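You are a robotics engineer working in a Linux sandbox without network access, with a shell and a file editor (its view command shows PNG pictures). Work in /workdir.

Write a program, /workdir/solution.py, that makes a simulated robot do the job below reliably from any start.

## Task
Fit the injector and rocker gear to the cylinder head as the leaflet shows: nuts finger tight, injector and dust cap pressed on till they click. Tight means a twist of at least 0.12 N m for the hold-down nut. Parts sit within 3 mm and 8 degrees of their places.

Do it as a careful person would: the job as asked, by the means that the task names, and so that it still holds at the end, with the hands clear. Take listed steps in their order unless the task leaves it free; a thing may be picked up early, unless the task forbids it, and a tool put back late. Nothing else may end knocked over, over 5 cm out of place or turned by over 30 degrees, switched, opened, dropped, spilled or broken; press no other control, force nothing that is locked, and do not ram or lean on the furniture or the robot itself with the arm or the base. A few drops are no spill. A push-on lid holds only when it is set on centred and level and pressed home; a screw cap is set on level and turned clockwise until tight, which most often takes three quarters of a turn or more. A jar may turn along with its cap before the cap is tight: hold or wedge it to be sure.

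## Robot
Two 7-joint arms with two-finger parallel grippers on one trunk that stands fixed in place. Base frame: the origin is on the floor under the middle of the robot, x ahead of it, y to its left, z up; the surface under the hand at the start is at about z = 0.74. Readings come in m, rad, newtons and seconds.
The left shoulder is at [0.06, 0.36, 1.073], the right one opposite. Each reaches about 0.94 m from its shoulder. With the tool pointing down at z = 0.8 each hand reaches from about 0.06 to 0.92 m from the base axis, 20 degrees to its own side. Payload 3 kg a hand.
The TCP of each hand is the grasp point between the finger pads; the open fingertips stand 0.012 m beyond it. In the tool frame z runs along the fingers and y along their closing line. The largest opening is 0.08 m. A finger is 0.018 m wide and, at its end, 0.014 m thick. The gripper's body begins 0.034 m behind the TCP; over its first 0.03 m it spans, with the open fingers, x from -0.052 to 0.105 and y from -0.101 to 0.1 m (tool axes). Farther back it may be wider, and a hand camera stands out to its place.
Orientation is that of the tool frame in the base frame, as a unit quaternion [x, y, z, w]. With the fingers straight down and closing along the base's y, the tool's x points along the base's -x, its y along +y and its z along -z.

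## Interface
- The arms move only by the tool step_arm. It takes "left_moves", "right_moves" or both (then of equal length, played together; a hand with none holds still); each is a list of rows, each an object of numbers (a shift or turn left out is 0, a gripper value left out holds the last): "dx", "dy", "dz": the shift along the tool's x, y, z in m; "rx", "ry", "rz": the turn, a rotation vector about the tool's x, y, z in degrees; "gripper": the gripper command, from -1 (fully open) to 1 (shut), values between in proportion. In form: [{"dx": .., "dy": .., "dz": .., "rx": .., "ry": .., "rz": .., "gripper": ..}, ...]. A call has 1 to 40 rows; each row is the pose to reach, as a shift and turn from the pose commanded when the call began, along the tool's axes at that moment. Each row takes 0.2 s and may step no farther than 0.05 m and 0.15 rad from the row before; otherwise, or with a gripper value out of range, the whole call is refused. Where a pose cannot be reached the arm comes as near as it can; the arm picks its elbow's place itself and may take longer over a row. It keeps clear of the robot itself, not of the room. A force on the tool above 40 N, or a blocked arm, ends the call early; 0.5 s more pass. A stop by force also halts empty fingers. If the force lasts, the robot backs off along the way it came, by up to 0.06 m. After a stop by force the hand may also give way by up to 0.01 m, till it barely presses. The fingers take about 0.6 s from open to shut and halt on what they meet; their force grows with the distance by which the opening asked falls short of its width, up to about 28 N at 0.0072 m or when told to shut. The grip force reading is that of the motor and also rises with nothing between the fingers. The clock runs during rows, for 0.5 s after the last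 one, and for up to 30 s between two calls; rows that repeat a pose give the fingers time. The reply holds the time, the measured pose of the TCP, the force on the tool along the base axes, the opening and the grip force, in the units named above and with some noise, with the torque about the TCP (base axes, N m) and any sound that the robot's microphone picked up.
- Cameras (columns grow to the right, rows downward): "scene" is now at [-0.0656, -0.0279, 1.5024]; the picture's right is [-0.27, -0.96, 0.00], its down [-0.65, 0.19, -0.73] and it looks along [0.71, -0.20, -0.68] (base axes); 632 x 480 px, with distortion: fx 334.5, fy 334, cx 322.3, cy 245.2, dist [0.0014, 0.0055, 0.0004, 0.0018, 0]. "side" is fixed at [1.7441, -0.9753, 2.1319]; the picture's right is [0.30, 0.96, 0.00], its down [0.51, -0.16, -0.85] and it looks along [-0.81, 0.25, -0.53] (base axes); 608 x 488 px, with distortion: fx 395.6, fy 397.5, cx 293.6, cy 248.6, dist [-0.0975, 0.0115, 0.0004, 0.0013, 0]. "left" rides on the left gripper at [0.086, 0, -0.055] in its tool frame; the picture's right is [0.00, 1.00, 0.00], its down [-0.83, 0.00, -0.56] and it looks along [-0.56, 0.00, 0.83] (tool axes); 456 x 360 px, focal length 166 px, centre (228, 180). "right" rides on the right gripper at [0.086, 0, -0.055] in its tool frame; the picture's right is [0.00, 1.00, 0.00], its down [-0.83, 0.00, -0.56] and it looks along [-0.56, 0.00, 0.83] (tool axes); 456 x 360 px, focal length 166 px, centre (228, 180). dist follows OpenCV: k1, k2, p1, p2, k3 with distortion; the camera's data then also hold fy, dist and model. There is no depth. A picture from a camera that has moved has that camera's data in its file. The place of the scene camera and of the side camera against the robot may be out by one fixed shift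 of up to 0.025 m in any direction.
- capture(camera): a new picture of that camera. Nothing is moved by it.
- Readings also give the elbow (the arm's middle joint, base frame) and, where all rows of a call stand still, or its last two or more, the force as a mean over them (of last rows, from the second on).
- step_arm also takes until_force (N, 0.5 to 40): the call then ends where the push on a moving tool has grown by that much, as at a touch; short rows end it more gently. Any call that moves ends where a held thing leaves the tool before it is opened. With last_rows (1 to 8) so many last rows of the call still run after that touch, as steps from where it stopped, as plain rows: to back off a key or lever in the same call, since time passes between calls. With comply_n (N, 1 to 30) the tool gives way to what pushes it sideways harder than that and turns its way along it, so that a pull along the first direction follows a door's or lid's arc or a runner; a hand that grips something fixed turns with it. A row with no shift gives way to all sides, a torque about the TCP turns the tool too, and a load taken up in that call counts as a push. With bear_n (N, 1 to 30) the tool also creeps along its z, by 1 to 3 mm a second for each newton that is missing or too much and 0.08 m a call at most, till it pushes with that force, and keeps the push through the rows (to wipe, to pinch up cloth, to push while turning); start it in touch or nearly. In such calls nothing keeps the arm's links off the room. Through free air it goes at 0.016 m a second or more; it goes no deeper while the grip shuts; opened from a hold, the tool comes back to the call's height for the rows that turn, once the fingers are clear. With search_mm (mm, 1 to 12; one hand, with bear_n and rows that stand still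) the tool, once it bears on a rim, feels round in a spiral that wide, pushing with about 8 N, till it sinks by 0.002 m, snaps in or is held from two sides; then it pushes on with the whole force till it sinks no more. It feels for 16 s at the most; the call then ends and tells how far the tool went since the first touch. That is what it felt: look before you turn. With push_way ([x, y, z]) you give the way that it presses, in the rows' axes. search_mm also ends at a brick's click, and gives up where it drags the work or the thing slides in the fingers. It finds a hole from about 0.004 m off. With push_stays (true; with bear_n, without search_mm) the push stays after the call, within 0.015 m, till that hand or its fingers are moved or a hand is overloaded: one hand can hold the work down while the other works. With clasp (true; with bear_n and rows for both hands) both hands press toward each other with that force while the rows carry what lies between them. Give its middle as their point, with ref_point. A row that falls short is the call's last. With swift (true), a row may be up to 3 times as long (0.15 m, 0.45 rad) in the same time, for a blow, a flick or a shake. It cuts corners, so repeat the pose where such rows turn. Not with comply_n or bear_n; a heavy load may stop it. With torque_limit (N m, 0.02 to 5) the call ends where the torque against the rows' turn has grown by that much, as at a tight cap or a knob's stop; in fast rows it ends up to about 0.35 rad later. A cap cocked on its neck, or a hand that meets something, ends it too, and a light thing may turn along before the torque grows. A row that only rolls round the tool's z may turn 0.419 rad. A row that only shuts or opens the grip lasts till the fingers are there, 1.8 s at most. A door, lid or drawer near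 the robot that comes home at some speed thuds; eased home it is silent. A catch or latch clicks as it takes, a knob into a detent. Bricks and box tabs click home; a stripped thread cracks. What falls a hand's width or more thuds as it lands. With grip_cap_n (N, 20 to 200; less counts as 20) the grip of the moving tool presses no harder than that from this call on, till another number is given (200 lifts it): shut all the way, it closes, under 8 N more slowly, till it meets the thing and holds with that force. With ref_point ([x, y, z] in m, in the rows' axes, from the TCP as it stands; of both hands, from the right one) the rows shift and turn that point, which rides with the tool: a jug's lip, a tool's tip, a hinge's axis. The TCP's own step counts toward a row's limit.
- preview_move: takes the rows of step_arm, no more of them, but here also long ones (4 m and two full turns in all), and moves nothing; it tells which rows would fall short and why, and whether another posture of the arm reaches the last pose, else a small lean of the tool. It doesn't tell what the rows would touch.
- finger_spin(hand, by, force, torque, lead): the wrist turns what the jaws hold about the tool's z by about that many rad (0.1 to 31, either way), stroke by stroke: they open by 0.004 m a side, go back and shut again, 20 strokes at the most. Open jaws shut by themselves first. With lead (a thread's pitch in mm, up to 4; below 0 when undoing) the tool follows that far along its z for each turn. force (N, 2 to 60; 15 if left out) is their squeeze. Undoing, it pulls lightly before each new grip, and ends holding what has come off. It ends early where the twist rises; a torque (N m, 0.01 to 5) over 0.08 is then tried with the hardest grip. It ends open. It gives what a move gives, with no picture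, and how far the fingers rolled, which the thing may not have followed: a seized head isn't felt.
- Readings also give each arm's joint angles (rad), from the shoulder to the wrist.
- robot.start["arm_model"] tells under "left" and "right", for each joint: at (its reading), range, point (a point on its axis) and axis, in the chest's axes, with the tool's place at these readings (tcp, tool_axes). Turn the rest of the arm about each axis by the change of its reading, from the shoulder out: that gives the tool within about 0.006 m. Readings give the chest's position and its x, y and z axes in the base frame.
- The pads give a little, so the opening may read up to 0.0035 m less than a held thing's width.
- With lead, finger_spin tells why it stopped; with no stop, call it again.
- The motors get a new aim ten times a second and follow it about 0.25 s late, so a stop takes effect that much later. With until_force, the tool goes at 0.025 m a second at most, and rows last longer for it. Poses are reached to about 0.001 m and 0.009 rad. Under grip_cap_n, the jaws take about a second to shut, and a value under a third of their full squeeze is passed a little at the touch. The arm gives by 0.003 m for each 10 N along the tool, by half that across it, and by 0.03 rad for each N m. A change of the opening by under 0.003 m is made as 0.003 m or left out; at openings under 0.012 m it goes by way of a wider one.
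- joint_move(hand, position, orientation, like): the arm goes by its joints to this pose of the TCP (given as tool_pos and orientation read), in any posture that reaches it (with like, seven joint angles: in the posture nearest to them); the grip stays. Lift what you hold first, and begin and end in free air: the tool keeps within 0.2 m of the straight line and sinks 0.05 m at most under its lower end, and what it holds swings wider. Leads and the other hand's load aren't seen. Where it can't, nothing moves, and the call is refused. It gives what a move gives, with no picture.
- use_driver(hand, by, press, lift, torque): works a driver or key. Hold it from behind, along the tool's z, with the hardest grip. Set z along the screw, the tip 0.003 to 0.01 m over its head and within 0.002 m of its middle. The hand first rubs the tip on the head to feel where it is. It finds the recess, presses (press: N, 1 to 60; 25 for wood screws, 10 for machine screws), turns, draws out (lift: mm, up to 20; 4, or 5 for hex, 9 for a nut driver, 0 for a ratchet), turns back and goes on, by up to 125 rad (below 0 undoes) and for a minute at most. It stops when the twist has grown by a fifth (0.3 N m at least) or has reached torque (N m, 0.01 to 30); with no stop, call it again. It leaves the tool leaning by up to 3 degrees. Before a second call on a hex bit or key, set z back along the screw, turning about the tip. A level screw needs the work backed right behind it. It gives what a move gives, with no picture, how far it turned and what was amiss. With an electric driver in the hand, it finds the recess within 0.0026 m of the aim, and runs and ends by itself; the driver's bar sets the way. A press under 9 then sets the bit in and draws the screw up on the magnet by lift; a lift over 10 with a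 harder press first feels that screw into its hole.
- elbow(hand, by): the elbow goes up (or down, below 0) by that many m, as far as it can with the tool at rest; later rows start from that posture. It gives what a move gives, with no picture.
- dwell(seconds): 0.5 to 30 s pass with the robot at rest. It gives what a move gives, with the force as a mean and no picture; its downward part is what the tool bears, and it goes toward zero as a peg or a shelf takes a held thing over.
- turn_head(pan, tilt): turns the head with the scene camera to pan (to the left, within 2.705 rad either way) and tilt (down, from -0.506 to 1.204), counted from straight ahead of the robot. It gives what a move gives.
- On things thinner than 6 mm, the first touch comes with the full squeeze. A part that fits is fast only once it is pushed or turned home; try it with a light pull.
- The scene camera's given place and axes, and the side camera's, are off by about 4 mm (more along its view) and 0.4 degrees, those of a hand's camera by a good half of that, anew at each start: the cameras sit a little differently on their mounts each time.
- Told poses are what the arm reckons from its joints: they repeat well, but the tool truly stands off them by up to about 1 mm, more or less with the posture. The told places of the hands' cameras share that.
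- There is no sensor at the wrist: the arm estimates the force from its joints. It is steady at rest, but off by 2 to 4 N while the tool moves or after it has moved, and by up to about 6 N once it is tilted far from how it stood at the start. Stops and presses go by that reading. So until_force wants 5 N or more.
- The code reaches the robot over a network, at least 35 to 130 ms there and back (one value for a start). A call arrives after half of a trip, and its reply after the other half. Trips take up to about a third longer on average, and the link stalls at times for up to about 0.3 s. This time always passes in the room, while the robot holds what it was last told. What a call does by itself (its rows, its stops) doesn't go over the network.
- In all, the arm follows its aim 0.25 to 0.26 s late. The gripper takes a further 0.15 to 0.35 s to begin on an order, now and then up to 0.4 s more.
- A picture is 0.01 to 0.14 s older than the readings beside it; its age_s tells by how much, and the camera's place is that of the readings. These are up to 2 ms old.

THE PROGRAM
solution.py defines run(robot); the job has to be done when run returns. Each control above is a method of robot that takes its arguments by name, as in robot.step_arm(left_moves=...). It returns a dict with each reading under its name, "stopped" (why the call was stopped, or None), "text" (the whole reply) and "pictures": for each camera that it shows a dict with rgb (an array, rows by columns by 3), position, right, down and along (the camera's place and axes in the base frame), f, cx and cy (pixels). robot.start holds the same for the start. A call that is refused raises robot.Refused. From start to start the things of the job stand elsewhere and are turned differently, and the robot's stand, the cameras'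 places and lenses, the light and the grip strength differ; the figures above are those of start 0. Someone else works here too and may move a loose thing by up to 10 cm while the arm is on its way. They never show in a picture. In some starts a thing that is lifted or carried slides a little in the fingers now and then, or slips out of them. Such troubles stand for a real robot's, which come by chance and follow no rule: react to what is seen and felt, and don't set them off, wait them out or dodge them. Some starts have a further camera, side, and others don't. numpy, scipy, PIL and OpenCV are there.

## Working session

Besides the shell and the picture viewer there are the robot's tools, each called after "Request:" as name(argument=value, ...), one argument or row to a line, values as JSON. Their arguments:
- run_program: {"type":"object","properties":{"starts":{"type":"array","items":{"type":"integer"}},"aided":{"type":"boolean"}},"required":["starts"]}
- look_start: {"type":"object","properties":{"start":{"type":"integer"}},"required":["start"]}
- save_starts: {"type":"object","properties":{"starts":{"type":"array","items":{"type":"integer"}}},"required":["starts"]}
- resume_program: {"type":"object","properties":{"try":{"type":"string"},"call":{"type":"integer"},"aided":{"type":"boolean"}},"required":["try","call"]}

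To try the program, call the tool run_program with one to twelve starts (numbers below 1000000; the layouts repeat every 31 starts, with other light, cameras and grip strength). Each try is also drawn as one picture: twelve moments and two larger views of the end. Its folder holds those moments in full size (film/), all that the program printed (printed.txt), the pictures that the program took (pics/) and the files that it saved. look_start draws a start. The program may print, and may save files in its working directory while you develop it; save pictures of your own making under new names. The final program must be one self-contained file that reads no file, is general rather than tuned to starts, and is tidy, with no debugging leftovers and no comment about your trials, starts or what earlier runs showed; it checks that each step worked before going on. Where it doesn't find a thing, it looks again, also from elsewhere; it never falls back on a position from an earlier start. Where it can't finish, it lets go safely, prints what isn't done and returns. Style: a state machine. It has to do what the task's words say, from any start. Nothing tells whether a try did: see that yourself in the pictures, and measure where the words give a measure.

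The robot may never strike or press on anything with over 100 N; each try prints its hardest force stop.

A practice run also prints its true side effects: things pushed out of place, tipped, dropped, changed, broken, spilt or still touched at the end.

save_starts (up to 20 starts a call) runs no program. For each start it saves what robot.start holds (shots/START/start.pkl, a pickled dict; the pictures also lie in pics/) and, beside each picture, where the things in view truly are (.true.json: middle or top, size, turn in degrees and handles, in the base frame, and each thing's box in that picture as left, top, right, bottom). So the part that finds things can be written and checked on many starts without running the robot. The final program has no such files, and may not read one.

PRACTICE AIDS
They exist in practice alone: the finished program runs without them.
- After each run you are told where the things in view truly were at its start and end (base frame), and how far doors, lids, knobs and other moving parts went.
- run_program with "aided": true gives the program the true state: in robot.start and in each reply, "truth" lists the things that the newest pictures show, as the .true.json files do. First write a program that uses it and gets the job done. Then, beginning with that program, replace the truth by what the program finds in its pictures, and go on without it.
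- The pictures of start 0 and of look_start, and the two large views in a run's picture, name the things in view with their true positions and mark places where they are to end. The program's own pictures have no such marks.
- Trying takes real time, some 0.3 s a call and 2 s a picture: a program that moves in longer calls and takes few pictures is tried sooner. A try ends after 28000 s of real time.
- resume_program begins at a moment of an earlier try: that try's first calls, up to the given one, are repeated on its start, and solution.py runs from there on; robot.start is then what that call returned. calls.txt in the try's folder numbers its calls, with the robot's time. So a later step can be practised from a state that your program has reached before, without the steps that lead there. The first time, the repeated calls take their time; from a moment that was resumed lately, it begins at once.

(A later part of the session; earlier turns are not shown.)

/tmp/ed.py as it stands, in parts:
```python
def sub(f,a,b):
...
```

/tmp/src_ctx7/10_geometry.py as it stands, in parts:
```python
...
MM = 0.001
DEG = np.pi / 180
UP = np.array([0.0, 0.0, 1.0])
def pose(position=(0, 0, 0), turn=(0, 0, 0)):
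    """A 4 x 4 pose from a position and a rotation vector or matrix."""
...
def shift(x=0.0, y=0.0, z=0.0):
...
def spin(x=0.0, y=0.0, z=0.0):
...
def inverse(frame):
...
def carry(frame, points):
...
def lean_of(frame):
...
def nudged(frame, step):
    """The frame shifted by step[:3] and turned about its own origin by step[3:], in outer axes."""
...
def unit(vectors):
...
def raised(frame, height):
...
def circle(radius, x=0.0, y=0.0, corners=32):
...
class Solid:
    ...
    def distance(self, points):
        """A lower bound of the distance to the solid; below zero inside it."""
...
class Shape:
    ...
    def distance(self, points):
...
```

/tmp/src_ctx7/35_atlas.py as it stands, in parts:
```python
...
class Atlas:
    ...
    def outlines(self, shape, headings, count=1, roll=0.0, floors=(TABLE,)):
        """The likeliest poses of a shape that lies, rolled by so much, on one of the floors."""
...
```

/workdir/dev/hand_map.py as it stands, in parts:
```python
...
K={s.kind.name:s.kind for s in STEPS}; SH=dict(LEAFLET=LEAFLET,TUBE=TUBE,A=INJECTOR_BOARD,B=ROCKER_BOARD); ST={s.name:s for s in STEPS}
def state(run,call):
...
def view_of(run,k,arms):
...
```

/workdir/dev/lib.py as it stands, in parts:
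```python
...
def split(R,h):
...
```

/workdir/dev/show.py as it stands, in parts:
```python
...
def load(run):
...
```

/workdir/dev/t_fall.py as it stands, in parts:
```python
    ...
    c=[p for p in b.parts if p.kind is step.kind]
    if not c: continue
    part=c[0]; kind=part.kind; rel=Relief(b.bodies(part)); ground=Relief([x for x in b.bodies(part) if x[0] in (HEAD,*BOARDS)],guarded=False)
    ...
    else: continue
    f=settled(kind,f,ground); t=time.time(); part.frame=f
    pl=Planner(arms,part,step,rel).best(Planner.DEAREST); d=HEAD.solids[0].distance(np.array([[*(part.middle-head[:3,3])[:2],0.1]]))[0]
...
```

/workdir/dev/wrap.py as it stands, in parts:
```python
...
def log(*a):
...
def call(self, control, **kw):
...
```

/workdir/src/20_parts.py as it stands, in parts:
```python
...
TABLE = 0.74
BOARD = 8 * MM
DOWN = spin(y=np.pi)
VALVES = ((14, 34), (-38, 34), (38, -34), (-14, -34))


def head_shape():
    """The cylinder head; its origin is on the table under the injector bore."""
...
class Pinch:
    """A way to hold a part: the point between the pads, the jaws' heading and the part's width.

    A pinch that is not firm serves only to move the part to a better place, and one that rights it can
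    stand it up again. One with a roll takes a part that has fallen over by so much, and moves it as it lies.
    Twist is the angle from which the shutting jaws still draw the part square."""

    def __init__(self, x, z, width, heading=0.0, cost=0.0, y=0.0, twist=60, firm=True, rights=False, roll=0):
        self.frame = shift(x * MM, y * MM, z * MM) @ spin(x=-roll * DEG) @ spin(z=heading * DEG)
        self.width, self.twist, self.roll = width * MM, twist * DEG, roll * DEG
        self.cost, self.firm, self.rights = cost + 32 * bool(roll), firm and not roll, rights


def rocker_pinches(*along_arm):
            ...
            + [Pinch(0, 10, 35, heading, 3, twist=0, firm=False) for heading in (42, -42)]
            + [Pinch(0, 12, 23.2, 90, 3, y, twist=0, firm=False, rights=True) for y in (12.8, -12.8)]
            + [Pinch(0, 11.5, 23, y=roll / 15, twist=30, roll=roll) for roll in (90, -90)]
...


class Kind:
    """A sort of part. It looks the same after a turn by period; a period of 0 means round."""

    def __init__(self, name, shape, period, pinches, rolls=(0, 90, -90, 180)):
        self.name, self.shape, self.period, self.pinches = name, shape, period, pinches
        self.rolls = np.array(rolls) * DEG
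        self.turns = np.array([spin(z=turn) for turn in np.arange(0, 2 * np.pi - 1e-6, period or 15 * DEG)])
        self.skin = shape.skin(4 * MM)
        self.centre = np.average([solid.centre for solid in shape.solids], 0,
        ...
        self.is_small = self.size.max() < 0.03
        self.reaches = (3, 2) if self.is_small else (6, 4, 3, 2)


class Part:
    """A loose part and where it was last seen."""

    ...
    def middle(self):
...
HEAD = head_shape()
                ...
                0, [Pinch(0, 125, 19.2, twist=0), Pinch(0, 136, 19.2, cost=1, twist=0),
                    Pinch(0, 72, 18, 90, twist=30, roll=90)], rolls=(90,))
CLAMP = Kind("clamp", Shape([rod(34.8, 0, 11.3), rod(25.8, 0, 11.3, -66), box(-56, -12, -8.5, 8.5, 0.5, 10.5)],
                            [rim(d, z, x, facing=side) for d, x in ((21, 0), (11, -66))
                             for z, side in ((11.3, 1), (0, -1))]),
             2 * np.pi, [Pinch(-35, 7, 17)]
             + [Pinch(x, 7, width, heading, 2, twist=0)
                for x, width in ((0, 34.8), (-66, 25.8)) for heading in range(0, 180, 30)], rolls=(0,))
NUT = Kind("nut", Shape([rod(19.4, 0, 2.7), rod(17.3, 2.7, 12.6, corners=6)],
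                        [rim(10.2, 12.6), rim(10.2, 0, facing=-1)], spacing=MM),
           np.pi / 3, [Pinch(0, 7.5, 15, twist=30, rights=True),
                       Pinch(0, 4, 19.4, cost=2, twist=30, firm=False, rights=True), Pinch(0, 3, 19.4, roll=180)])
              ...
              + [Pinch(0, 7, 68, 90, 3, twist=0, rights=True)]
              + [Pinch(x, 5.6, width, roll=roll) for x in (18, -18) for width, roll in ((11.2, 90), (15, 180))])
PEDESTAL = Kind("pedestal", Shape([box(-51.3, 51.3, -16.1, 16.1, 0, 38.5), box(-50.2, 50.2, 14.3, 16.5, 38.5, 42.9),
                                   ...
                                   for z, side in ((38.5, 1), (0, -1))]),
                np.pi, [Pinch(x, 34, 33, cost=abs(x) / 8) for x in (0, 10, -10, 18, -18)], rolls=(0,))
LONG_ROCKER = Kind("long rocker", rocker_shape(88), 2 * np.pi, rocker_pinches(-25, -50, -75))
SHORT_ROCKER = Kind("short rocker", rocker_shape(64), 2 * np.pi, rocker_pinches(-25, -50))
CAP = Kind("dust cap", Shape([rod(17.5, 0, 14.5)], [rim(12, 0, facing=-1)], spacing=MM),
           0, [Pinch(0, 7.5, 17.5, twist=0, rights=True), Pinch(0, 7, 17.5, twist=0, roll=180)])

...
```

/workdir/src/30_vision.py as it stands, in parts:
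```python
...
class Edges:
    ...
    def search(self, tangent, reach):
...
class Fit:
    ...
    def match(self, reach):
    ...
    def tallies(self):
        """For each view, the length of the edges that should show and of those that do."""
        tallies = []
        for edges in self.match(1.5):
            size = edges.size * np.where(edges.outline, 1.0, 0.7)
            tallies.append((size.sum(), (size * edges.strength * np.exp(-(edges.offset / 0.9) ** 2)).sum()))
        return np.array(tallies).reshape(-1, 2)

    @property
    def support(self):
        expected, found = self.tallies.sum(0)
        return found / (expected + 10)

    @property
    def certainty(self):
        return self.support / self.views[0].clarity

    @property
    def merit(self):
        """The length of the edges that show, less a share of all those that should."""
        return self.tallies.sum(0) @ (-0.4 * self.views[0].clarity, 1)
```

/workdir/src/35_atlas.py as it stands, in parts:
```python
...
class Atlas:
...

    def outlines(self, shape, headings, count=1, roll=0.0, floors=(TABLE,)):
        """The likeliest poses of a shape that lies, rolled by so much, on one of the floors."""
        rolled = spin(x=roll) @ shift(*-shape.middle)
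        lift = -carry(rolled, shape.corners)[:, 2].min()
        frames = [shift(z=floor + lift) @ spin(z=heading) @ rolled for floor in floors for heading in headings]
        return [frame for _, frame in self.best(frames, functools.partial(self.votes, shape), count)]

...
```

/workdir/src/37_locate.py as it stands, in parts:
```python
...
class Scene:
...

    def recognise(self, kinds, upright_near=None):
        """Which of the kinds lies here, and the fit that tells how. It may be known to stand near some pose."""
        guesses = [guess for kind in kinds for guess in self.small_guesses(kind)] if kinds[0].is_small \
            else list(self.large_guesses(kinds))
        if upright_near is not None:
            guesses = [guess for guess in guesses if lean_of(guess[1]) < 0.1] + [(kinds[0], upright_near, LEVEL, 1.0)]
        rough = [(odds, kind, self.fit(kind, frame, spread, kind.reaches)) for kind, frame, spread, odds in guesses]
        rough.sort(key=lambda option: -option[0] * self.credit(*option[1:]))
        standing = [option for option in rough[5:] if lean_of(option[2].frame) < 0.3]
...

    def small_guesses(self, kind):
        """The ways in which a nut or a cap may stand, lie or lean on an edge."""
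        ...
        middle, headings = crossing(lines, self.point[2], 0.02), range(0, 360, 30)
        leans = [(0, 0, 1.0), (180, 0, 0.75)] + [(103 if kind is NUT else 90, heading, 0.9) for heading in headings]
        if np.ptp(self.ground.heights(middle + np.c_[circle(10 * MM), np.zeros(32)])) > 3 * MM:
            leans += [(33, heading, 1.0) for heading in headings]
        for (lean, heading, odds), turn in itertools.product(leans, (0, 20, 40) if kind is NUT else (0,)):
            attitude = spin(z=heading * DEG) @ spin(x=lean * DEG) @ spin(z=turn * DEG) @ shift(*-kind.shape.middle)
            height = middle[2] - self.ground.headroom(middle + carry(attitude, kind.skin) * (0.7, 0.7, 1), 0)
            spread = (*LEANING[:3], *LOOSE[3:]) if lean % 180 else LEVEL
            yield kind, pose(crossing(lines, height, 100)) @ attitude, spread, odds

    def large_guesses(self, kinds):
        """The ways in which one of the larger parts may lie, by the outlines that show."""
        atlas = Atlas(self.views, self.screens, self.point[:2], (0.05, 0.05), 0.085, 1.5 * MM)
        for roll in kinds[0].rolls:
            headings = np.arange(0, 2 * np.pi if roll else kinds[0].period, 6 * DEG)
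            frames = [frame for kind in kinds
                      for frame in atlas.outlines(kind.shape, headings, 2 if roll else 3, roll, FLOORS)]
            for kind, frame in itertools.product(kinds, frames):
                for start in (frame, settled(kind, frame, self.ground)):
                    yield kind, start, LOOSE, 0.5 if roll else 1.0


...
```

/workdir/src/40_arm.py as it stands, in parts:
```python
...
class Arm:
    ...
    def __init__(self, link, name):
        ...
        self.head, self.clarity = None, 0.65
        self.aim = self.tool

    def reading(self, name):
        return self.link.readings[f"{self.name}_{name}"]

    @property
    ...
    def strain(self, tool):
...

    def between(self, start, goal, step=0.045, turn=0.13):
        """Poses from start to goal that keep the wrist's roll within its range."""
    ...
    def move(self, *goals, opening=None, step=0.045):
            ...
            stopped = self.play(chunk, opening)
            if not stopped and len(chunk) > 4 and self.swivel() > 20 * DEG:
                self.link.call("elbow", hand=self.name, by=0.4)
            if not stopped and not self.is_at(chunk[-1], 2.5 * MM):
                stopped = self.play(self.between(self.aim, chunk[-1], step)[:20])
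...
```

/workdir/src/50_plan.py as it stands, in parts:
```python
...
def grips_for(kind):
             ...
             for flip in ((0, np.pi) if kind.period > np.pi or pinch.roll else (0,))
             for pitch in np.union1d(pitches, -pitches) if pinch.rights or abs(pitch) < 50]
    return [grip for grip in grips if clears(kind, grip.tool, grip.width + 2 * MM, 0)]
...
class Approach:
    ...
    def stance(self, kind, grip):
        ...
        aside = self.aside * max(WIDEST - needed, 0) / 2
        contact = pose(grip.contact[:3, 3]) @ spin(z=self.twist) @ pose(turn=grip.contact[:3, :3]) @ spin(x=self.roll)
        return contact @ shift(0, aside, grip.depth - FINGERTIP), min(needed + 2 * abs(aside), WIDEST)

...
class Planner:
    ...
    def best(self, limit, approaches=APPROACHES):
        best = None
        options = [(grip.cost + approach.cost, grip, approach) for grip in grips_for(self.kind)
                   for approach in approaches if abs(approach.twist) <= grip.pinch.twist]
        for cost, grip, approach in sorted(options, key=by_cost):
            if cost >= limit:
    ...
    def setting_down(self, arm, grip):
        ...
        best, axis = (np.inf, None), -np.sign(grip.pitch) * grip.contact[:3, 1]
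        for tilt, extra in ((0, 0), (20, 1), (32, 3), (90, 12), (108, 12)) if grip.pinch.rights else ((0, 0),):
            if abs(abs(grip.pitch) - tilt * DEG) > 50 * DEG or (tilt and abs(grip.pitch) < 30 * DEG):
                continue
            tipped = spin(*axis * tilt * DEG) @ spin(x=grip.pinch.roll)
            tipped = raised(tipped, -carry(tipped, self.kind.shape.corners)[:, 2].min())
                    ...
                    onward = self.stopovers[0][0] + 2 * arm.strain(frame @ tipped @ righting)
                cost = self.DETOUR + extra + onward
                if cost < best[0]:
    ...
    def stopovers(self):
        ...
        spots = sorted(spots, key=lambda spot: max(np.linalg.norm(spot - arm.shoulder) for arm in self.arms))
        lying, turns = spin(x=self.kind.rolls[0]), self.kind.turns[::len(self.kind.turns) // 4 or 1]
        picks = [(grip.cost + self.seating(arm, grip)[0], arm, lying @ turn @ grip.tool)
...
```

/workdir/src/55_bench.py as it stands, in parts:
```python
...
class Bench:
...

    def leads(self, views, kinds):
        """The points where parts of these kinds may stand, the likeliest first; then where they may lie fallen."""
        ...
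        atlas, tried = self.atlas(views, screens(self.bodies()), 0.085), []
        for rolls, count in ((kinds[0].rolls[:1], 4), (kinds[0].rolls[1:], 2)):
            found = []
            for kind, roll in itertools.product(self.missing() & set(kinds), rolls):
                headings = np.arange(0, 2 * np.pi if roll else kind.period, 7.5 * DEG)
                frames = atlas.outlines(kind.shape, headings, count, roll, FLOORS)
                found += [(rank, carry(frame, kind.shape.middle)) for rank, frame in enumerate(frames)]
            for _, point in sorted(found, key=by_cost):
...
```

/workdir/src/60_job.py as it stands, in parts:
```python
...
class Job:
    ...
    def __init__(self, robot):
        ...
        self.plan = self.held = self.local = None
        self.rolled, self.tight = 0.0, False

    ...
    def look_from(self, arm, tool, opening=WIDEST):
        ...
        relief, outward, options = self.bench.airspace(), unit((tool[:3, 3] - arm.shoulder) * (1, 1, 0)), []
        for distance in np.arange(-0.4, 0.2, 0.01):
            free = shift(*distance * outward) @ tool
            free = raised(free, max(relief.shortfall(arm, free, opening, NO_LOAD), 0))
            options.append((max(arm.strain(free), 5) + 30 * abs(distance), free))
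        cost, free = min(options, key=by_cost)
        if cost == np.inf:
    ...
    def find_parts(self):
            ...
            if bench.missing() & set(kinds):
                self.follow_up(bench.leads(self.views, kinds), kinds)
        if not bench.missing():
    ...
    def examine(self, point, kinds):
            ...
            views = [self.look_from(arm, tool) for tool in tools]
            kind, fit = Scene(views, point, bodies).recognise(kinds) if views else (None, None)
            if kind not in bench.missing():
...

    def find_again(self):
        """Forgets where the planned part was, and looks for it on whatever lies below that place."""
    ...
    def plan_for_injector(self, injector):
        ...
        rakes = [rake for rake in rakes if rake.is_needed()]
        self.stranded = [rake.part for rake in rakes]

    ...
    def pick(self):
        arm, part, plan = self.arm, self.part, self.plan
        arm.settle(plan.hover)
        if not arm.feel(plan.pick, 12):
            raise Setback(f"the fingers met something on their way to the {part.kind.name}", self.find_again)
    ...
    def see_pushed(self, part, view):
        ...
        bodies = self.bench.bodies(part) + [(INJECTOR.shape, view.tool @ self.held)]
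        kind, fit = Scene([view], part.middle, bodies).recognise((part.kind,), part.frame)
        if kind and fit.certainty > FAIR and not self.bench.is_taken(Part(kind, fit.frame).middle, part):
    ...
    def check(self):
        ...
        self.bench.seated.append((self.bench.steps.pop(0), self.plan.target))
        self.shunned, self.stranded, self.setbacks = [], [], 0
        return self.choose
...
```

```bash
cd /workdir && cat > dev/t_iso.py <<'E'
exec(open('/workdir/dev/hand_map.py').read())
import re
out=[]
for f in sorted(sum((glob.glob(f'/workdir/runs/{p}*/log.txt') for p in sys.argv[1:]),[])):
    run=f.split('/')[-2]; call=0; F=pickle.load(open(f'/workdir/runs/{run}/fits.pkl','rb'))
    for l in open(f):
        if l.startswith('=='): call=int(re.search(r'#(\d+)',l).group(1))
        m=re.search(r'clarity \[(.*)\]',l)
        if m: cl=[float(x) for x in re.findall(r'0\.\d+',m.group(1))]
        m=re.search(r'(recognise|follow d=\S+) ([a-z ]+) v\[(\d+), (\d+)\] sup ([\d.]+).*lean (\d+) err \[(.*)\] true tilt (\d+)',l)
        if not m: continue
        kind=K[m.group(2)]; nums=[int(m.group(3)),int(m.group(4))]; e=np.linalg.norm([float(x) for x in m.group(7).split()])
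        true=e<3 and (abs(int(m.group(6))-int(m.group(8)))<20 or kind is CLAMP)
        frame=[x for x in F if x[1]==nums][0][2]; mid=carry(frame,kind.shape.middle)
        b,arms=state(run,call)
        for a,c in zip(arms,cl): a.clarity=c
        views=[view_of(run,k,arms) for k in nums]
        b.parts=[p for p in b.parts if np.linalg.norm(p.middle-mid)>0.02 and (p.kind is not kind or np.linalg.norm(p.middle-mid)>0.07)]
        fit=Fit(kind.shape,frame,views,LEVEL,(),nearby(b.bodies(),mid,0.15))
        rec=[]
        for ed in fit.match(1.5):
            size=ed.size*np.where(ed.outline,1,.7); good=ed.strength*np.exp(-(ed.offset/.9)**2)
            rec.append((size,good,ed.normal,kind.shape.tangents[ed.index],ed.points))
        out.append((run,nums[0],m.group(1)[:3],kind.name,true,e,views[0].clarity,rec))
pickle.dump(out,open('/tmp/iso.pkl','wb')); print(len(out))
E
python3 dev/t_iso.py 022 023 024
cat > /tmp/iso2.py <<'E'
import pickle,numpy as np
D=pickle.load(open('/tmp/iso.pkl','rb'))
def plain(rec): return sum((s*g).sum() for s,g,*_ in rec)/(sum(s.sum() for s,*_ in rec)+10)
def tens(rec,mode):
    v=[];w=[]
    for s,g,n,t,p in rec:
        A=n.T@(n*s[:,None])+2.5*np.eye(2); B=n.T@(n*(s*g)[:,None]); ev=np.sort(np.linalg.eigvals(np.linalg.solve(A,B)).real)
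        v.append(ev[0] if mode==0 else np.sqrt(abs(ev.prod()))); w.append(s.sum())
    return np.average(v,weights=w) if v else 0
def t3(rec,mode):
    if not rec: return 0
    s,g,n,t,p=(np.concatenate(x) for x in zip(*rec))
    A=t.T@(t*s[:,None])+3*np.eye(3); B=t.T@(t*(s*g)[:,None]); ev=np.sort(np.linalg.eigvals(np.linalg.solve(A,B)).real)
    return ev[0] if mode==0 else ev.mean()
def minview(rec): return min([(s*g).sum()/(s.sum()+5) for s,g,*_ in rec]+[1]) if rec else 0
M=dict(plain=plain,minev=lambda r:tens(r,0),geo=lambda r:tens(r,1),t3min=lambda r:t3(r,0),t3mean=lambda r:t3(r,1),minview=minview)
for kinds in (('pedestal',),('bridge',),('long rocker','short rocker'),('clamp',),('nut','dust cap')):
    T=[d for d in D if d[3] in kinds and d[4]]; Fa=[d for d in D if d[3] in kinds and not d[4] and d[5]>8]
    print(kinds,len(T),len(Fa))
    for n,f in M.items():
        t=np.sort([f(d[7])/d[6] for d in T]); x=np.sort([f(d[7])/d[6] for d in Fa])[::-1]
        print(f'   {n:8s} true low',np.round(t[:4],2),'med',round(np.median(t),2),'false high',np.round(x[:6],2))
E
python3 /tmp/iso2.py
```

```text
801
('pedestal',) 83 25
   plain    true low [0.55 0.65 0.66 0.66] med 0.77 false high [0.69 0.59 0.58 0.56 0.55 0.52]
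   minev    true low [0.53 0.53 0.54 0.56] med 0.71 false high [0.45 0.44 0.42 0.41 0.41 0.4 ]
   geo      true low [0.58 0.63 0.63 0.66] med 0.79 false high [0.52 0.52 0.48 0.48 0.47 0.47]
   t3min    true low [0.22 0.25 0.26 0.26] med 0.6 false high [0.51 0.45 0.36 0.36 0.34 0.34]
   t3mean   true low [0.54 0.6  0.61 0.62] med 0.76 false high [0.54 0.52 0.48 0.47 0.45 0.45]
   minview  true low [0.49 0.52 0.56 0.57] med 0.71 false high [0.68 0.55 0.51 0.5  0.45 0.44]
('bridge',) 150 30
   plain    true low [0.64 0.66 0.67 0.67] med 0.85 false high [0.64 0.6  0.58 0.58 0.57 0.55]
   minev    true low [0.52 0.53 0.55 0.56] med 0.75 false high [0.38 0.36 0.34 0.34 0.3  0.3 ]
   geo      true low [0.62 0.64 0.64 0.65] med 0.83 false high [0.5  0.47 0.45 0.45 0.41 0.39]
   t3min    true low [0.35 0.42 0.43 0.43] med 0.73 false high [0.38 0.36 0.34 0.3  0.3  0.27]
   t3mean   true low [0.59 0.6  0.6  0.61] med 0.82 false high [0.6  0.48 0.47 0.45 0.42 0.4 ]
   minview  true low [0.5  0.55 0.56 0.56] med 0.76 false high [0.58 0.57 0.56 0.55 0.54 0.52]
('long rocker', 'short rocker') 132 8
   plain    true low [0.52 0.54 0.56 0.56] med 0.81 false high [0.62 0.62 0.56 0.51 0.47 0.44]
   minev    true low [0.35 0.44 0.47 0.47] med 0.73 false high [0.53 0.48 0.4  0.39 0.32 0.3 ]
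   geo      true low [0.53 0.54 0.55 0.56] med 0.79 false high [0.59 0.54 0.48 0.48 0.41 0.37]
   t3min    true low [0.34 0.46 0.47 0.47] med 0.73 false high [0.5  0.49 0.39 0.32 0.32 0.25]
   t3mean   true low [0.54 0.54 0.55 0.55] med 0.8 false high [0.62 0.58 0.52 0.5  0.41 0.41]
   minview  true low [0.44 0.48 0.49 0.49] med 0.75 false high [0.58 0.54 0.48 0.45 0.43 0.39]
('clamp',) 69 4
   plain    true low [0.51 0.82 0.87 0.89] med 1.02 false high [0.56 0.54 0.53 0.5 ]
   minev    true low [0.3  0.76 0.77 0.79] med 0.9 false high [0.52 0.47 0.46 0.45]
   geo      true low [0.43 0.83 0.85 0.88] med 1.0 false high [0.56 0.54 0.53 0.5 ]
   t3min    true low [0.29 0.76 0.78 0.78] med 0.9 false high [0.5  0.46 0.45 0.43]
   t3mean   true low [0.51 0.82 0.87 0.87] med 1.02 false high [0.58 0.58 0.58 0.56]
   minview  true low [0.5  0.73 0.82 0.82] med 0.99 false high [0.55 0.52 0.49 0.49]
('nut', 'dust cap') 247 7
   plain    true low [0.64 0.64 0.67 0.68] med 0.91 false high [0.75 0.54 0.54 0.48 0.42 0.36]
   minev    true low [0.55 0.58 0.58 0.59] med 0.85 false high [0.74 0.52 0.47 0.44 0.41 0.3 ]
   geo      true low [0.64 0.64 0.66 0.68] med 0.9 false high [0.76 0.54 0.52 0.48 0.42 0.35]
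   t3min    true low [0.33 0.33 0.43 0.43] med 0.76 false high [0.45 0.34 0.27 0.17 0.12 0.01]
   t3mean   true low [0.63 0.63 0.64 0.65] med 0.86 false high [0.58 0.55 0.51 0.41 0.36 0.35]
   minview  true low [0.53 0.59 0.62 0.62] med 0.84 false high [0.38 0.04 0.02 0.02 0.02 0.01]
```

```bash
cd /workdir && cp -r src /tmp/src_ctx8 && python3 - <<'E'
exec(open('/tmp/ed.py').read())
# certainty
sub('30_vision.py','''        """For each view, the length of the edges that should show and of those that do."""
        tallies = []
        for edges in self.match(1.5):
            size = edges.size * np.where(edges.outline, 1.0, 0.7)
            tallies.append((size.sum(), (size * edges.strength * np.exp(-(edges.offset / 0.9) ** 2)).sum()))
        return np.array(tallies).reshape(-1, 2)

    @property
    def support(self):
        expected, found = self.tallies.sum(0)
        return found / (expected + 10)

    @property
    def certainty(self):
        return self.support / self.views[0].clarity
''','''        """The edges that should show and those that do, view by view, as the moments of their normals."""
        tallies = []
        for edges in self.match(1.5):
            size = edges.size * np.where(edges.outline, 1.0, 0.7)
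            shown = size * edges.strength * np.exp(-(edges.offset / 0.9) ** 2)
            tallies.append([edges.normal.T * weights @ edges.normal for weights in (size, shown)])
        return np.array(tallies).reshape(-1, 2, 2, 2).swapaxes(0, 1)

    @property
    def lengths(self):
        return np.trace(self.tallies, axis1=2, axis2=3)

    @property
    def support(self):
        expected, found = self.lengths.sum(1)
        return found / (expected + 10)

    @property
    def certainty(self):
        """About 1 for a true fit. It asks for edges in all directions, so that a few long lines will not do."""
        expected, found = self.tallies
        shares = np.sqrt(np.abs(np.linalg.det(found)) / np.linalg.det(expected + 2.5 * np.eye(2)))
        return shares @ self.lengths[0] / max(self.lengths[0].sum(), 1) / self.views[0].clarity
''')
sub('30_vision.py',"return self.tallies.sum(0) @ (-0.4 * self.views[0].clarity, 1)","return self.lengths.sum(1) @ (-0.4 * self.views[0].clarity, 1)")
# attitudes
sub('20_parts.py','''DOWN = spin(y=np.pi)
''','''DOWN = spin(y=np.pi)
UPRIGHT, ON_SIDE, ON_OTHER_SIDE, ON_BACK = (spin(x=roll * DEG) for roll in (0, 90, -90, 180))
ON_END = spin(y=90 * DEG)
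TILTS = (0, 20, 32, 90, 108)
''')
sub('20_parts.py','''    A pinch that is not firm serves only to move the part to a better place, and one that rights it can
    stand it up again. One with a roll takes a part that has fallen over by so much, and moves it as it lies.
    Twist is the angle from which the shutting jaws still draw the part square."""

    def __init__(self, x, z, width, heading=0.0, cost=0.0, y=0.0, twist=60, firm=True, rights=False, roll=0):
        self.frame = shift(x * MM, y * MM, z * MM) @ spin(x=-roll * DEG) @ spin(z=heading * DEG)
        self.width, self.twist, self.roll = width * MM, twist * DEG, roll * DEG
        self.cost, self.firm, self.rights = cost + 32 * bool(roll), firm and not roll, rights
''','''    A pinch that is not firm serves only to move the part to a better place. One with a roll takes a part that
    has fallen over by so much. The part may be let go at any of the tilts about the jaws, which turns it over.
    Twist is the angle from which the shutting jaws still draw the part square."""

    def __init__(self, x, z, width, heading=0.0, cost=0.0, y=0.0, twist=60, firm=True, tilts=(0,), roll=0):
        self.frame = shift(x * MM, y * MM, z * MM) @ spin(x=-roll * DEG) @ spin(z=heading * DEG)
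        self.width, self.twist, self.roll = width * MM, twist * DEG, roll * DEG
        self.firm, self.tilts, self.tips = firm and not roll, tilts, any(tilts)
        self.cost = cost + 32 * (bool(roll) and not self.tips)
''')
s=open('src/20_parts.py').read().replace("rights=True","tilts=TILTS"); open('src/20_parts.py','w').write(s)
sub('20_parts.py','''    """A sort of part. It looks the same after a turn by period; a period of 0 means round."""

    def __init__(self, name, shape, period, pinches, rolls=(0, 90, -90, 180)):
        self.name, self.shape, self.period, self.pinches = name, shape, period, pinches
        self.rolls = np.array(rolls) * DEG
''','''    """A sort of part. It looks the same after a turn by period; a period of 0 means round.

    The first of its attitudes is the one in which it is taken from the table, the others are those after a fall."""

    def __init__(self, name, shape, period, pinches, attitudes=(UPRIGHT, ON_SIDE, ON_OTHER_SIDE, ON_BACK)):
        self.name, self.shape, self.period, self.pinches, self.attitudes = name, shape, period, pinches, attitudes
''')
sub('20_parts.py','''        self.reaches = (3, 2) if self.is_small else (6, 4, 3, 2)
''','''        self.reaches = (3, 2) if self.is_small else (6, 4, 3, 2)

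    def headings(self, attitude, step):
        return np.arange(0, self.period if attitude is UPRIGHT else 2 * np.pi, step)
''')
sub('20_parts.py',"roll=90)], rolls=(90,))","roll=90)], (ON_SIDE,))")
sub('20_parts.py',"for heading in range(0, 180, 30)], rolls=(0,))","for heading in range(0, 180, 30)], (UPRIGHT,))")
sub('20_parts.py',"""for width, roll in ((11.2, 90), (15, 180))])""","""for width, roll in ((11.2, 90), (15, 180))],
              (UPRIGHT, ON_SIDE, ON_BACK))""")
sub('20_parts.py',"""for x in (0, 10, -10, 18, -18)], rolls=(0,))""","""for x in (0, 10, -10, 18, -18)]
                + [Pinch(x, 24, 33, cost=2 + x / 10, twist=30, firm=False, tilts=(0, 90)) for x in (20, 34)]
                + [Pinch(x, 21.4, 42.9, cost=2 + abs(x) / 10, y=6, twist=30, tilts=(90,), roll=90)
                   for x in (20, 34, -20, -34)]
                + [Pinch(0, 21.4, 42.9, y=9, roll=90), Pinch(0, 8, 33, roll=180)], (UPRIGHT, ON_SIDE, ON_BACK, ON_END))""")
sub('50_plan.py',"if pinch.rights or abs(pitch) < 50]","if pinch.tips or abs(pitch) < 50]")
sub('50_plan.py','''        for tilt, extra in ((0, 0), (20, 1), (32, 3), (90, 12), (108, 12)) if grip.pinch.rights else ((0, 0),):
''','''        for tilt in grip.pinch.tilts:
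''')
sub('50_plan.py',"tipped = spin(*axis * tilt * DEG) @ spin(x=grip.pinch.roll)","tipped = spin(x=grip.pinch.roll) @ spin(*axis * tilt * DEG)")
sub('50_plan.py',"cost = self.DETOUR + extra + onward","cost = self.DETOUR + np.interp(tilt, TILTS, (0, 1, 3, 12, 12)) + onward")
sub('50_plan.py',"lying, turns = spin(x=self.kind.rolls[0]), self.kind.turns","lying, turns = self.kind.attitudes[0], self.kind.turns")
sub('35_atlas.py','''    def outlines(self, shape, headings, count=1, roll=0.0, floors=(TABLE,)):
        """The likeliest poses of a shape that lies, rolled by so much, on one of the floors."""
        rolled = spin(x=roll) @ shift(*-shape.middle)
        lift = -carry(rolled, shape.corners)[:, 2].min()
        frames = [shift(z=floor + lift) @ spin(z=heading) @ rolled for floor in floors for heading in headings]
''','''    def outlines(self, shape, headings, count=1, attitude=UPRIGHT, floors=(TABLE,)):
        """The likeliest poses of a shape that lies in that attitude on one of the floors."""
        lying = attitude @ shift(*-shape.middle)
        lift = -carry(lying, shape.corners)[:, 2].min()
        frames = [shift(z=floor + lift) @ spin(z=heading) @ lying for floor in floors for heading in headings]
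''')
sub('37_locate.py','''    def recognise(self, kinds, upright_near=None):
        """Which of the kinds lies here, and the fit that tells how. It may be known to stand near some pose."""
        guesses = [guess for kind in kinds for guess in self.small_guesses(kind)] if kinds[0].is_small \\
            else list(self.large_guesses(kinds))
        if upright_near is not None:
            guesses = [guess for guess in guesses if lean_of(guess[1]) < 0.1] + [(kinds[0], upright_near, LEVEL, 1.0)]
        rough = [(odds, kind, self.fit(kind, frame, spread, kind.reaches)) for kind, frame, spread, odds in guesses]
''','''    def recognise(self, kinds, fallen, hunches=()):
        """Which of the kinds lies here, and the fit that tells how. Fallen gives the odds of a fall."""
        guesses = (self.small_guesses if kinds[0].is_small else self.large_guesses)(kinds, fallen)
        rough = [(odds, kind, self.fit(kind, frame, spread, kind.reaches))
                 for kind, frame, spread, odds in (*guesses, *hunches) if odds]
''')
sub('37_locate.py','''    def small_guesses(self, kind):''','''    def small_guesses(self, kinds, fallen):''')
sub('37_locate.py','''        leans = [(0, 0, 1.0), (180, 0, 0.75)] + [(103 if kind is NUT else 90, heading, 0.9) for heading in headings]
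        if np.ptp(self.ground.heights(middle + np.c_[circle(10 * MM), np.zeros(32)])) > 3 * MM:
            leans += [(33, heading, 1.0) for heading in headings]
        for (lean, heading, odds), turn in itertools.product(leans, (0, 20, 40) if kind is NUT else (0,)):
            attitude = spin(z=heading * DEG) @ spin(x=lean * DEG) @ spin(z=turn * DEG) @ shift(*-kind.shape.middle)
            height = middle[2] - self.ground.headroom(middle + carry(attitude, kind.skin) * (0.7, 0.7, 1), 0)
            spread = (*LEANING[:3], *LOOSE[3:]) if lean % 180 else LEVEL
            yield kind, pose(crossing(lines, height, 100)) @ attitude, spread, odds

    def large_guesses(self, kinds):
''','''        at_edge = np.ptp(self.ground.heights(middle + np.c_[circle(10 * MM), np.zeros(32)])) > 3 * MM
        for kind in kinds:
            leans = [(0, 0, 1.0), (180, 0, fallen / 1.2)] + [(33, heading, float(at_edge)) for heading in headings]
            leans += [(103 if kind is NUT else 90, heading, fallen) for heading in headings]
            for (lean, heading, odds), turn in itertools.product(leans, (0, 20, 40) if kind is NUT else (0,)):
                attitude = spin(z=heading * DEG) @ spin(x=lean * DEG) @ spin(z=turn * DEG) @ shift(*-kind.shape.middle)
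                height = middle[2] - self.ground.headroom(middle + carry(attitude, kind.skin) * (0.7, 0.7, 1), 0)
                spread = (*LEANING[:3], *LOOSE[3:]) if lean % 180 else LEVEL
                yield kind, pose(crossing(lines, height, 100)) @ attitude, spread, odds

    def large_guesses(self, kinds, fallen):
''')
sub('37_locate.py','''        for roll in kinds[0].rolls:
            headings = np.arange(0, 2 * np.pi if roll else kinds[0].period, 6 * DEG)
            frames = [frame for kind in kinds
                      for frame in atlas.outlines(kind.shape, headings, 2 if roll else 3, roll, FLOORS)]
            for kind, frame in itertools.product(kinds, frames):
                for start in (frame, settled(kind, frame, self.ground)):
                    yield kind, start, LOOSE, 0.5 if roll else 1.0
''','''        for rank, attitude in enumerate(kinds[0].attitudes[:None if fallen else 1]):
            frames = [frame for kind in kinds for frame in atlas.outlines(
                kind.shape, kind.headings(attitude, 6 * DEG), 2 if rank else 3, attitude, FLOORS)]
            for kind, frame in itertools.product(kinds, frames):
                for start in (frame, settled(kind, frame, self.ground)):
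                    yield kind, start, LOOSE, fallen if rank else 1.0
''')
sub('55_bench.py','''    def leads(self, views, kinds):''','''    def leads(self, views, kinds, fallen):''')
sub('55_bench.py','''        for rolls, count in ((kinds[0].rolls[:1], 4), (kinds[0].rolls[1:], 2)):
            found = []
            for kind, roll in itertools.product(self.missing() & set(kinds), rolls):
                headings = np.arange(0, 2 * np.pi if roll else kind.period, 7.5 * DEG)
                frames = atlas.outlines(kind.shape, headings, count, roll, FLOORS)
''','''        for attitudes, count in ((kinds[0].attitudes[:1], 4), (kinds[0].attitudes[1:] if fallen else (), 2)):
            found = []
            for kind, attitude in itertools.product(self.missing() & set(kinds), attitudes):
                frames = atlas.outlines(kind.shape, kind.headings(attitude, 7.5 * DEG), count, attitude, FLOORS)
''')
sub('60_job.py',"bench.leads(self.views, kinds), kinds)","bench.leads(self.views, kinds, self.odds_of_fall(kinds)), kinds)")
sub('60_job.py',"Scene(views, point, bodies).recognise(kinds) if views","Scene(views, point, bodies).recognise(kinds, self.odds_of_fall(kinds)) if views")
sub('60_job.py','''    def find_again(self):''','''    def odds_of_fall(self, kinds):
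        """How readily such a part is taken to have fallen over."""
        if kinds[0].is_small or (self.touched and self.step.kind in kinds):
            return 0.9
        return 0.5 * (self.surveys > 1)

    def find_again(self):''')
sub('60_job.py',"self.rolled, self.tight = 0.0, False","self.rolled, self.tight, self.touched = 0.0, False, False")
sub('60_job.py','''        arm.settle(plan.hover)
        if not arm.feel''','''        self.touched = True
        arm.settle(plan.hover)
        if not arm.feel''')
sub('60_job.py',"self.shunned, self.stranded, self.setbacks = [], [], 0","self.shunned, self.stranded, self.setbacks, self.touched = [], [], 0, False")
sub('60_job.py',"recognise((part.kind,), part.frame)","recognise((part.kind,), 0, [(part.kind, part.frame, LEVEL, 1)])")
# rake twice
sub('60_job.py',"self.stranded = [rake.part for rake in rakes]","self.stranded = 2 * [rake.part for rake in rakes]  # twice, since one may be in the way of another")
# look_from
sub('60_job.py','''        for distance in np.arange(-0.4, 0.2, 0.01):
            free = shift(*distance * outward) @ tool
            free = raised(free, max(relief.shortfall(arm, free, opening, NO_LOAD), 0))
            options.append((max(arm.strain(free), 5) + 30 * abs(distance), free))
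''','''        for distance, turn in itertools.product(np.arange(-0.4, 0.2, 0.01), (0, 0.25, -0.25)):
            free = nudged(tool, np.r_[distance * outward, turn * UP])
            free = raised(free, max(relief.shortfall(arm, free, opening, NO_LOAD), 0))
            options.append((max(arm.strain(free), 5) + 30 * abs(distance) + 4 * abs(turn), free))
''')
# twirl
sub('40_arm.py','''        self.aim = self.tool
        return reply.get("fingers rolled", 0)''','''        self.aim = self.tool
        if self.reading("joint angles")[6] > 1.9:  # the wrist is at the end of its roll
            self.play([self.aim @ spin(z=-turn) for turn in np.arange(0.15, 2.7, 0.14)])
            self.raise_elbow()
        return reply.get("fingers rolled", 0)''')
sub('40_arm.py','''            if not stopped and len(chunk) > 4 and self.swivel() > 20 * DEG:
                self.link.call("elbow", hand=self.name, by=0.4)
''','''            if not stopped and len(chunk) > 4:
                self.raise_elbow()
''')
sub('40_arm.py','''    def between(self, start''','''    def raise_elbow(self):
        if self.swivel() > 20 * DEG:
            self.link.call("elbow", hand=self.name, by=0.4)

    def between(self, start''')
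E
./build.sh dev/wrap.py; awk 'length>120' src/*.py; grep -n "rolls\|rights" src/*.py dev/t_*.py | head
```

```text
2180 solution.py
            kind, fit = Scene(views, point, bodies).recognise(kinds, self.odds_of_fall(kinds)) if views else (None, None)
```

```bash
cd /workdir && python3 - <<'E'
exec(open('/tmp/ed.py').read())
sub('20_parts.py',"""                + [Pinch(x, 24, 33, cost=2 + x / 10, twist=30, firm=False, tilts=(0, 90)) for x in (20, 34)]
                + [Pinch(x, 21.4, 42.9, cost=2 + abs(x) / 10, y=6, twist=30, tilts=(90,), roll=90)
                   for x in (20, 34, -20, -34)]
""","""                + [Pinch(x, z, width, 0, 2 + abs(x) / 10, y, twist=30, firm=False, tilts=tilts, roll=roll)
                   for x in (20, -20, 34, -34)
                   for y, z, width, tilts, roll in ((0, 24, 33, (0, 90), 0), (6, 21.4, 42.9, (90,), 90))]
""")
sub('60_job.py',"""            kind, fit = Scene(views, point, bodies).recognise(kinds, self.odds_of_fall(kinds)) if views else (None, None)
""","""            if not views:
                break
            kind, fit = Scene(views, point, bodies).recognise(kinds, self.odds_of_fall(kinds))
""")
s=open('dev/t_fall.py').read()
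s=s[:s.index("    f=settled(kind,f,ground)")]+'''    f=settled(kind,f,ground); t=time.time(); part.frame=f; d=HEAD.solids[0].distance(np.array([[*(part.middle-head[:3,3])[:2],0.1]]))[0]
    txt=f'{s} {kind.name} {roll} rel {(part.middle-head[:3,3])[:2]*1000} d={d*1000:.0f} '
    for hop in range(5):
        pl=Planner(arms,part,step,rel).best(Planner.DEAREST)
        if not pl: txt+='NONE'; break
        txt+=f"{pl.arm.name[0]}{pl.cost:.0f} p{pl.grip.pitch/DEG:.0f} r{pl.grip.pinch.roll/DEG:.0f} x{pl.grip.contact[0,3]*1000:.0f}"
        if pl.to_seat: break
        tl=lean_of(pl.target)/DEG; txt+=f' >({tl:.0f}) '; f=pl.target
        if 5<tl<50 or 100<tl<120:
            ax=unit(np.cross(UP,f[:3,2])); f=nudged(f,np.r_[0,0,0,ax*((0 if tl<50 else 103 if kind is NUT else 90)-tl)*DEG])
        part.frame=raised(f,TABLE-carry(f,kind.shape.corners)[:,2].min())
    else: txt+='LOOP'
    print(txt,f'{time.time()-t:.0f}s',flush=True)
'''
s=s.replace("    if not c: continue","    if not c or k==8 and 0: continue")
open('dev/t_fall.py','w').write(s)
E
./build.sh dev/wrap.py; awk 'length>120' src/*.py; (timeout 560 python3 dev/t_fall.py 14 1 5 > /tmp/a.txt 2>&1 &  timeout 560 python3 dev/t_fall.py 16 2 0 3 6 7 8 10 > /tmp/b.txt 2>&1; wait); cat /tmp/a.txt /tmp/b.txt
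```

```text
2182 solution.py
14 pedestal 90 rel [ -65.51 -303.68] d=228 r33 p56 r90 x-20 >(90) r15 p45 r0 x0 >(0) r1 p0 r0 x0 41s
3 pedestal 180 rel [ -50.98 -178.55] d=103 r37 p-135 r0 x-20 >(90) r19 p-35 r0 x0 >(0) r1 p0 r0 x0 35s
16 pedestal 90 rel [-207.57 -140.33] d=140 r33 p56 r90 x-20 >(90) l17 p45 r0 x0 >(0) l1 p0 r0 x0 36s
18 pedestal 180 rel [  29.93 -313.43] d=237 r38 p-135 r0 x-20 >(90) r27 p-35 r0 x-20 >(0) r4 p-4 r0 x-10 28s
23 pedestal 90 rel [  51.13 -316.98] d=241 r33 p-45 r90 x20 >(90) r15 p45 r0 x0 >(0) r1 p0 r0 x0 29s
27 pedestal 180 rel [ -27.81 -152.74] d=77 r35 p-135 r0 x-20 >(90) r20 p-35 r0 x0 >(0) l1 p-4 r0 x0 24s
0 pedestal 90 rel [-190.77 -277.81] d=232 r33 p56 r90 x20 >(90) r26 p45 r0 x20 >(0) r1 p0 r0 x0 33s
20 pedestal -90 rel [ 126.84 -325.48] d=252 r33 p-56 r90 x20 >(90) l17 p45 r0 x0 >(0) r1 p0 r0 x0 28s
15 pedestal -90 rel [ 164.02 -211.39] d=152 r36 p-45 r90 x-20 >(90) l17 p45 r0 x0 >(0) r1 p-4 r0 x0 30s
19 pedestal -90 rel [ -70.98 -253.55] d=178 r33 p56 r90 x-20 >(90) r14 p45 r0 x0 >(0) r1 p0 r0 x0 31s
0 pedestal 180 rel [-217.04 -280.7 ] d=246 r34 p-135 r0 x-20 >(90) r19 p-35 r0 x0 >(0) r1 p0 r0 x0 26s
30 pedestal 90 rel [  17.01 -419.22] d=343 r32 p66 r90 x20 >(90) r21 p45 r0 x0 >(0) r1 p0 r0 x0 26s
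19 pedestal 180 rel [ -95.16 -304.07] d=229 r33 p-135 r0 x-20 >(90) r19 p-35 r0 x0 >(0) r1 p0 r0 x0 24s
5 pedestal 180 rel [ 140.61 -195.81] d=127 r38 p-4 r180 x0 >(180) r34 p-135 r0 x-20 >(90) r19 p-35 r0 x0 >(0) r1 p0 r0 x0 34s
25 bridge 90 rel [  89.38 -135.68] d=60 r42 p0 r90 x18 >(90) r20 p78 r0 x0 >(32) r1 p-4 r0 x-20 21s
9 short rocker 90 rel [  33.52 -163.38] d=87 r21 p78 r0 x0 >(32) r0 p0 r0 x0 10s
4 dust cap 90 rel [-34.85 174.04] d=98 r26 p103 r0 x0 >(108) r13 p66 r0 x0 >(32) r0 p0 r0 x0 10s
6 long rocker 90 rel [  46.39 -129.53] d=54 r19 p66 r0 x0 >(20) r0 p0 r0 x0 11s
13 nut 103 rel [-104.01   35.1 ] d=14 NONE 12s
24 short rocker -90 rel [-173.39 -203.56] d=158 r18 p78 r0 x0 >(32) r0 p0 r0 x0 6s
0 bridge -90 rel [ 191.67 -219.78] d=172 r28 p-90 r0 x0 >(90) l18 p66 r0 x0 >(20) r1 p-4 r0 x-20 15s
21 bridge 90 rel [ -71.79 -137.53] d=62 r39 p-4 r90 x18 >(90) r18 p66 r0 x0 >(20) r1 p-4 r0 x-20 15s
27 nut 180 rel [-114.56   -5.76] d=25 r36 p-135 r0 x0 >(108) r19 p-56 r0 x0 >(32) l1 p0 r0 x0 11s
13 bridge -90 rel [ -17.21 -222.86] d=147 r40 p0 r90 x18 >(90) l18 p66 r0 x0 >(20) r1 p-4 r0 x-20 17s
25 injector 90 rel [ 80.27 145.79] d=70 NONE 11s
26 dust cap -90 rel [122.93  77.22] d=18 NONE 7s
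26 bridge 180 rel [149.12 -66.78] d=40 r43 p-24 r180 x18 >(180) r34 p155 r0 x0 >(108) r17 p66 r0 x0 >(20) r2 p-4 r0 x-20 18s
25 injector 90 rel [ 84.74 300.93] d=225 NONE 9s
22 dust cap 180 rel [-128.36   96.99] d=50 l28 p155 r0 x0 >(108) l15 p66 r0 x0 >(32) r0 p0 r0 x0 7s
19 long rocker -90 rel [ -44.78 -133.21] d=57 r17 p66 r0 x0 >(20) r0 p0 r0 x0 5s
```

```bash
cd /workdir && python3 - <<'E'
exec(open('/tmp/ed.py').read())
sub('20_parts.py',"((0, 24, 33, (0, 90), 0), (6","((0, 24, 33, (0, 20, 90), 0), (6")
sub('20_parts.py',"Pinch(0, 72, 18, 90, twist=30, roll=90)]","Pinch(0, 72, 18, 90, roll=90), Pinch(0, 50, 18, 90, 2, roll=90), Pinch(0, 115, 19.2, 90, 3, roll=90)]")
sub('50_plan.py',"""        contact = pose(grip.contact[:3, 3]) @ spin(z=self.twist) @ pose(turn=grip.contact[:3, :3]) @ spin(x=self.roll)
""","""        contact = grip.pinch.frame @ spin(z=self.twist) @ inverse(grip.pinch.frame) @ grip.contact @ spin(x=self.roll)
""")
sub('50_plan.py',"""        best = None
        options = [(grip.cost + approach.cost, grip, approach) for grip in grips_for(self.kind)
                   for approach in approaches if abs(approach.twist) <= grip.pinch.twist]
""","""        best, slides = None, self.kind.is_small or abs(self.part.frame[2, 2]) > 0.7
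        options = [(grip.cost + approach.cost, grip, approach) for grip in grips_for(self.kind)
                   for approach in approaches if abs(approach.twist) <= grip.pinch.twist * bool(slides or grip.pinch.roll)]
""")
E
./build.sh dev/wrap.py; awk 'length>120' src/*.py; (timeout 560 python3 dev/t_fall.py 10 1 5 > /tmp/a.txt 2>&1 &  timeout 560 python3 dev/t_fall.py 14 1 0 > /tmp/b.txt 2>&1; wait); cat /tmp/a.txt /tmp/b.txt
```

```text
2182 solution.py
                    Pinch(0, 72, 18, 90, roll=90), Pinch(0, 50, 18, 90, 2, roll=90), Pinch(0, 115, 19.2, 90, 3, roll=90)], (ON_SIDE,))
                   for approach in approaches if abs(approach.twist) <= grip.pinch.twist * bool(slides or grip.pinch.roll)]
14 pedestal 90 rel [ -65.51 -303.68] d=228 r34 p45 r90 x-20 >(90) r15 p45 r0 x0 >(0) r1 p0 r0 x0 24s
3 pedestal 180 rel [ -50.98 -178.55] d=103 r37 p-135 r0 x-20 >(90) r16 p-56 r0 x-20 >(20) r1 p0 r0 x0 27s
16 pedestal 90 rel [-207.57 -140.33] d=140 l35 p45 r90 x20 >(90) l17 p66 r0 x20 >(20) l1 p0 r0 x0 22s
18 pedestal 180 rel [  29.93 -313.43] d=237 r38 p-135 r0 x-20 >(90) r20 p-56 r0 x-20 >(20) r4 p-4 r0 x-10 22s
23 pedestal 90 rel [  51.13 -316.98] d=241 r38 p0 r90 x0 >(90) r34 p45 r90 x20 >(90) r15 p45 r0 x0 >(0) r1 p0 r0 x0 29s
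27 pedestal 180 rel [ -27.81 -152.74] d=77 r35 p-135 r0 x-20 >(90) r17 p-56 r0 x-20 >(20) l1 p-4 r0 x0 21s
0 pedestal 90 rel [-190.77 -277.81] d=232 r34 p45 r90 x20 >(90) r20 p66 r0 x20 >(20) r1 p0 r0 x0 23s
20 pedestal -90 rel [ 126.84 -325.48] d=252 r37 p45 r90 x20 >(90) l15 p45 r0 x0 >(0) r1 p0 r0 x0 19s
15 pedestal -90 rel [ 164.02 -211.39] d=152 r40 p45 r90 x20 >(90) r17 p-66 r0 x-20 >(20) r1 p-4 r0 x0 20s
19 pedestal -90 rel [ -70.98 -253.55] d=178 r37 p45 r90 x20 >(90) r21 p-66 r0 x-20 >(20) r1 p0 r0 x0 22s
14 injector 90 rel [ 18.38 177.5 ] d=102 r60 p0 r90 x0 >(90) r56 p0 r90 x0 >(90) r56 p0 r90 x0 >(90) r56 p0 r90 x0 >(90) r56 p0 r90 x0 >(90) LOOP 29s
15 injector 90 rel [ 84.9  175.94] d=100 l58 p-4 r90 x0 >(90) r19 p-45 r0 x0 7s
14 injector 90 rel [ 63.15 180.66] d=105 r56 p4 r90 x0 >(90) r56 p0 r90 x0 >(90) r56 p0 r90 x0 >(90) r56 p0 r90 x0 >(90) r56 p0 r90 x0 >(90) LOOP 29s
28 injector 90 rel [100.51 227.14] d=151 l59 p12 r90 x0 >(90) l19 p-45 r0 x0 7s
29 injector 90 rel [ 81.06 191.93] d=116 l60 p0 r90 x0 >(90) l22 p-45 r0 x0 8s
7 injector 90 rel [ 60.26 154.52] d=79 l59 p-12 r90 x0 >(90) l20 p-45 r0 x0 7s
7 injector 90 rel [ 40.81 217.81] d=142 l58 p12 r90 x0 >(90) l19 p-45 r0 x0 7s
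8 injector 90 rel [ 35.02 167.22] d=91 l58 p0 r90 x0 >(90) l20 p-45 r0 x0 6s
4 injector 90 rel [-20.2  304.92] d=229 r21 p-45 r0 x0 1s
0 injector 90 rel [ 36.32 191.59] d=116 r56 p0 r90 x0 >(90) r19 p-45 r0 x0 7s
14 injector 90 rel [ 36.37 255.69] d=180 r59 p-12 r90 x0 >(90) r19 p-45 r0 x0 6s
27 injector 90 rel [ -1.21 298.32] d=222 l60 p12 r90 x0 >(90) l19 p-45 r0 x0 9s
20 injector 90 rel [ -7.79 235.95] d=160 r56 p0 r90 x0 >(90) r19 p-45 r0 x0 7s
30 injector 90 rel [ 50.2  189.23] d=113 l58 p0 r90 x0 >(90) l19 p-45 r0 x0 8s
```

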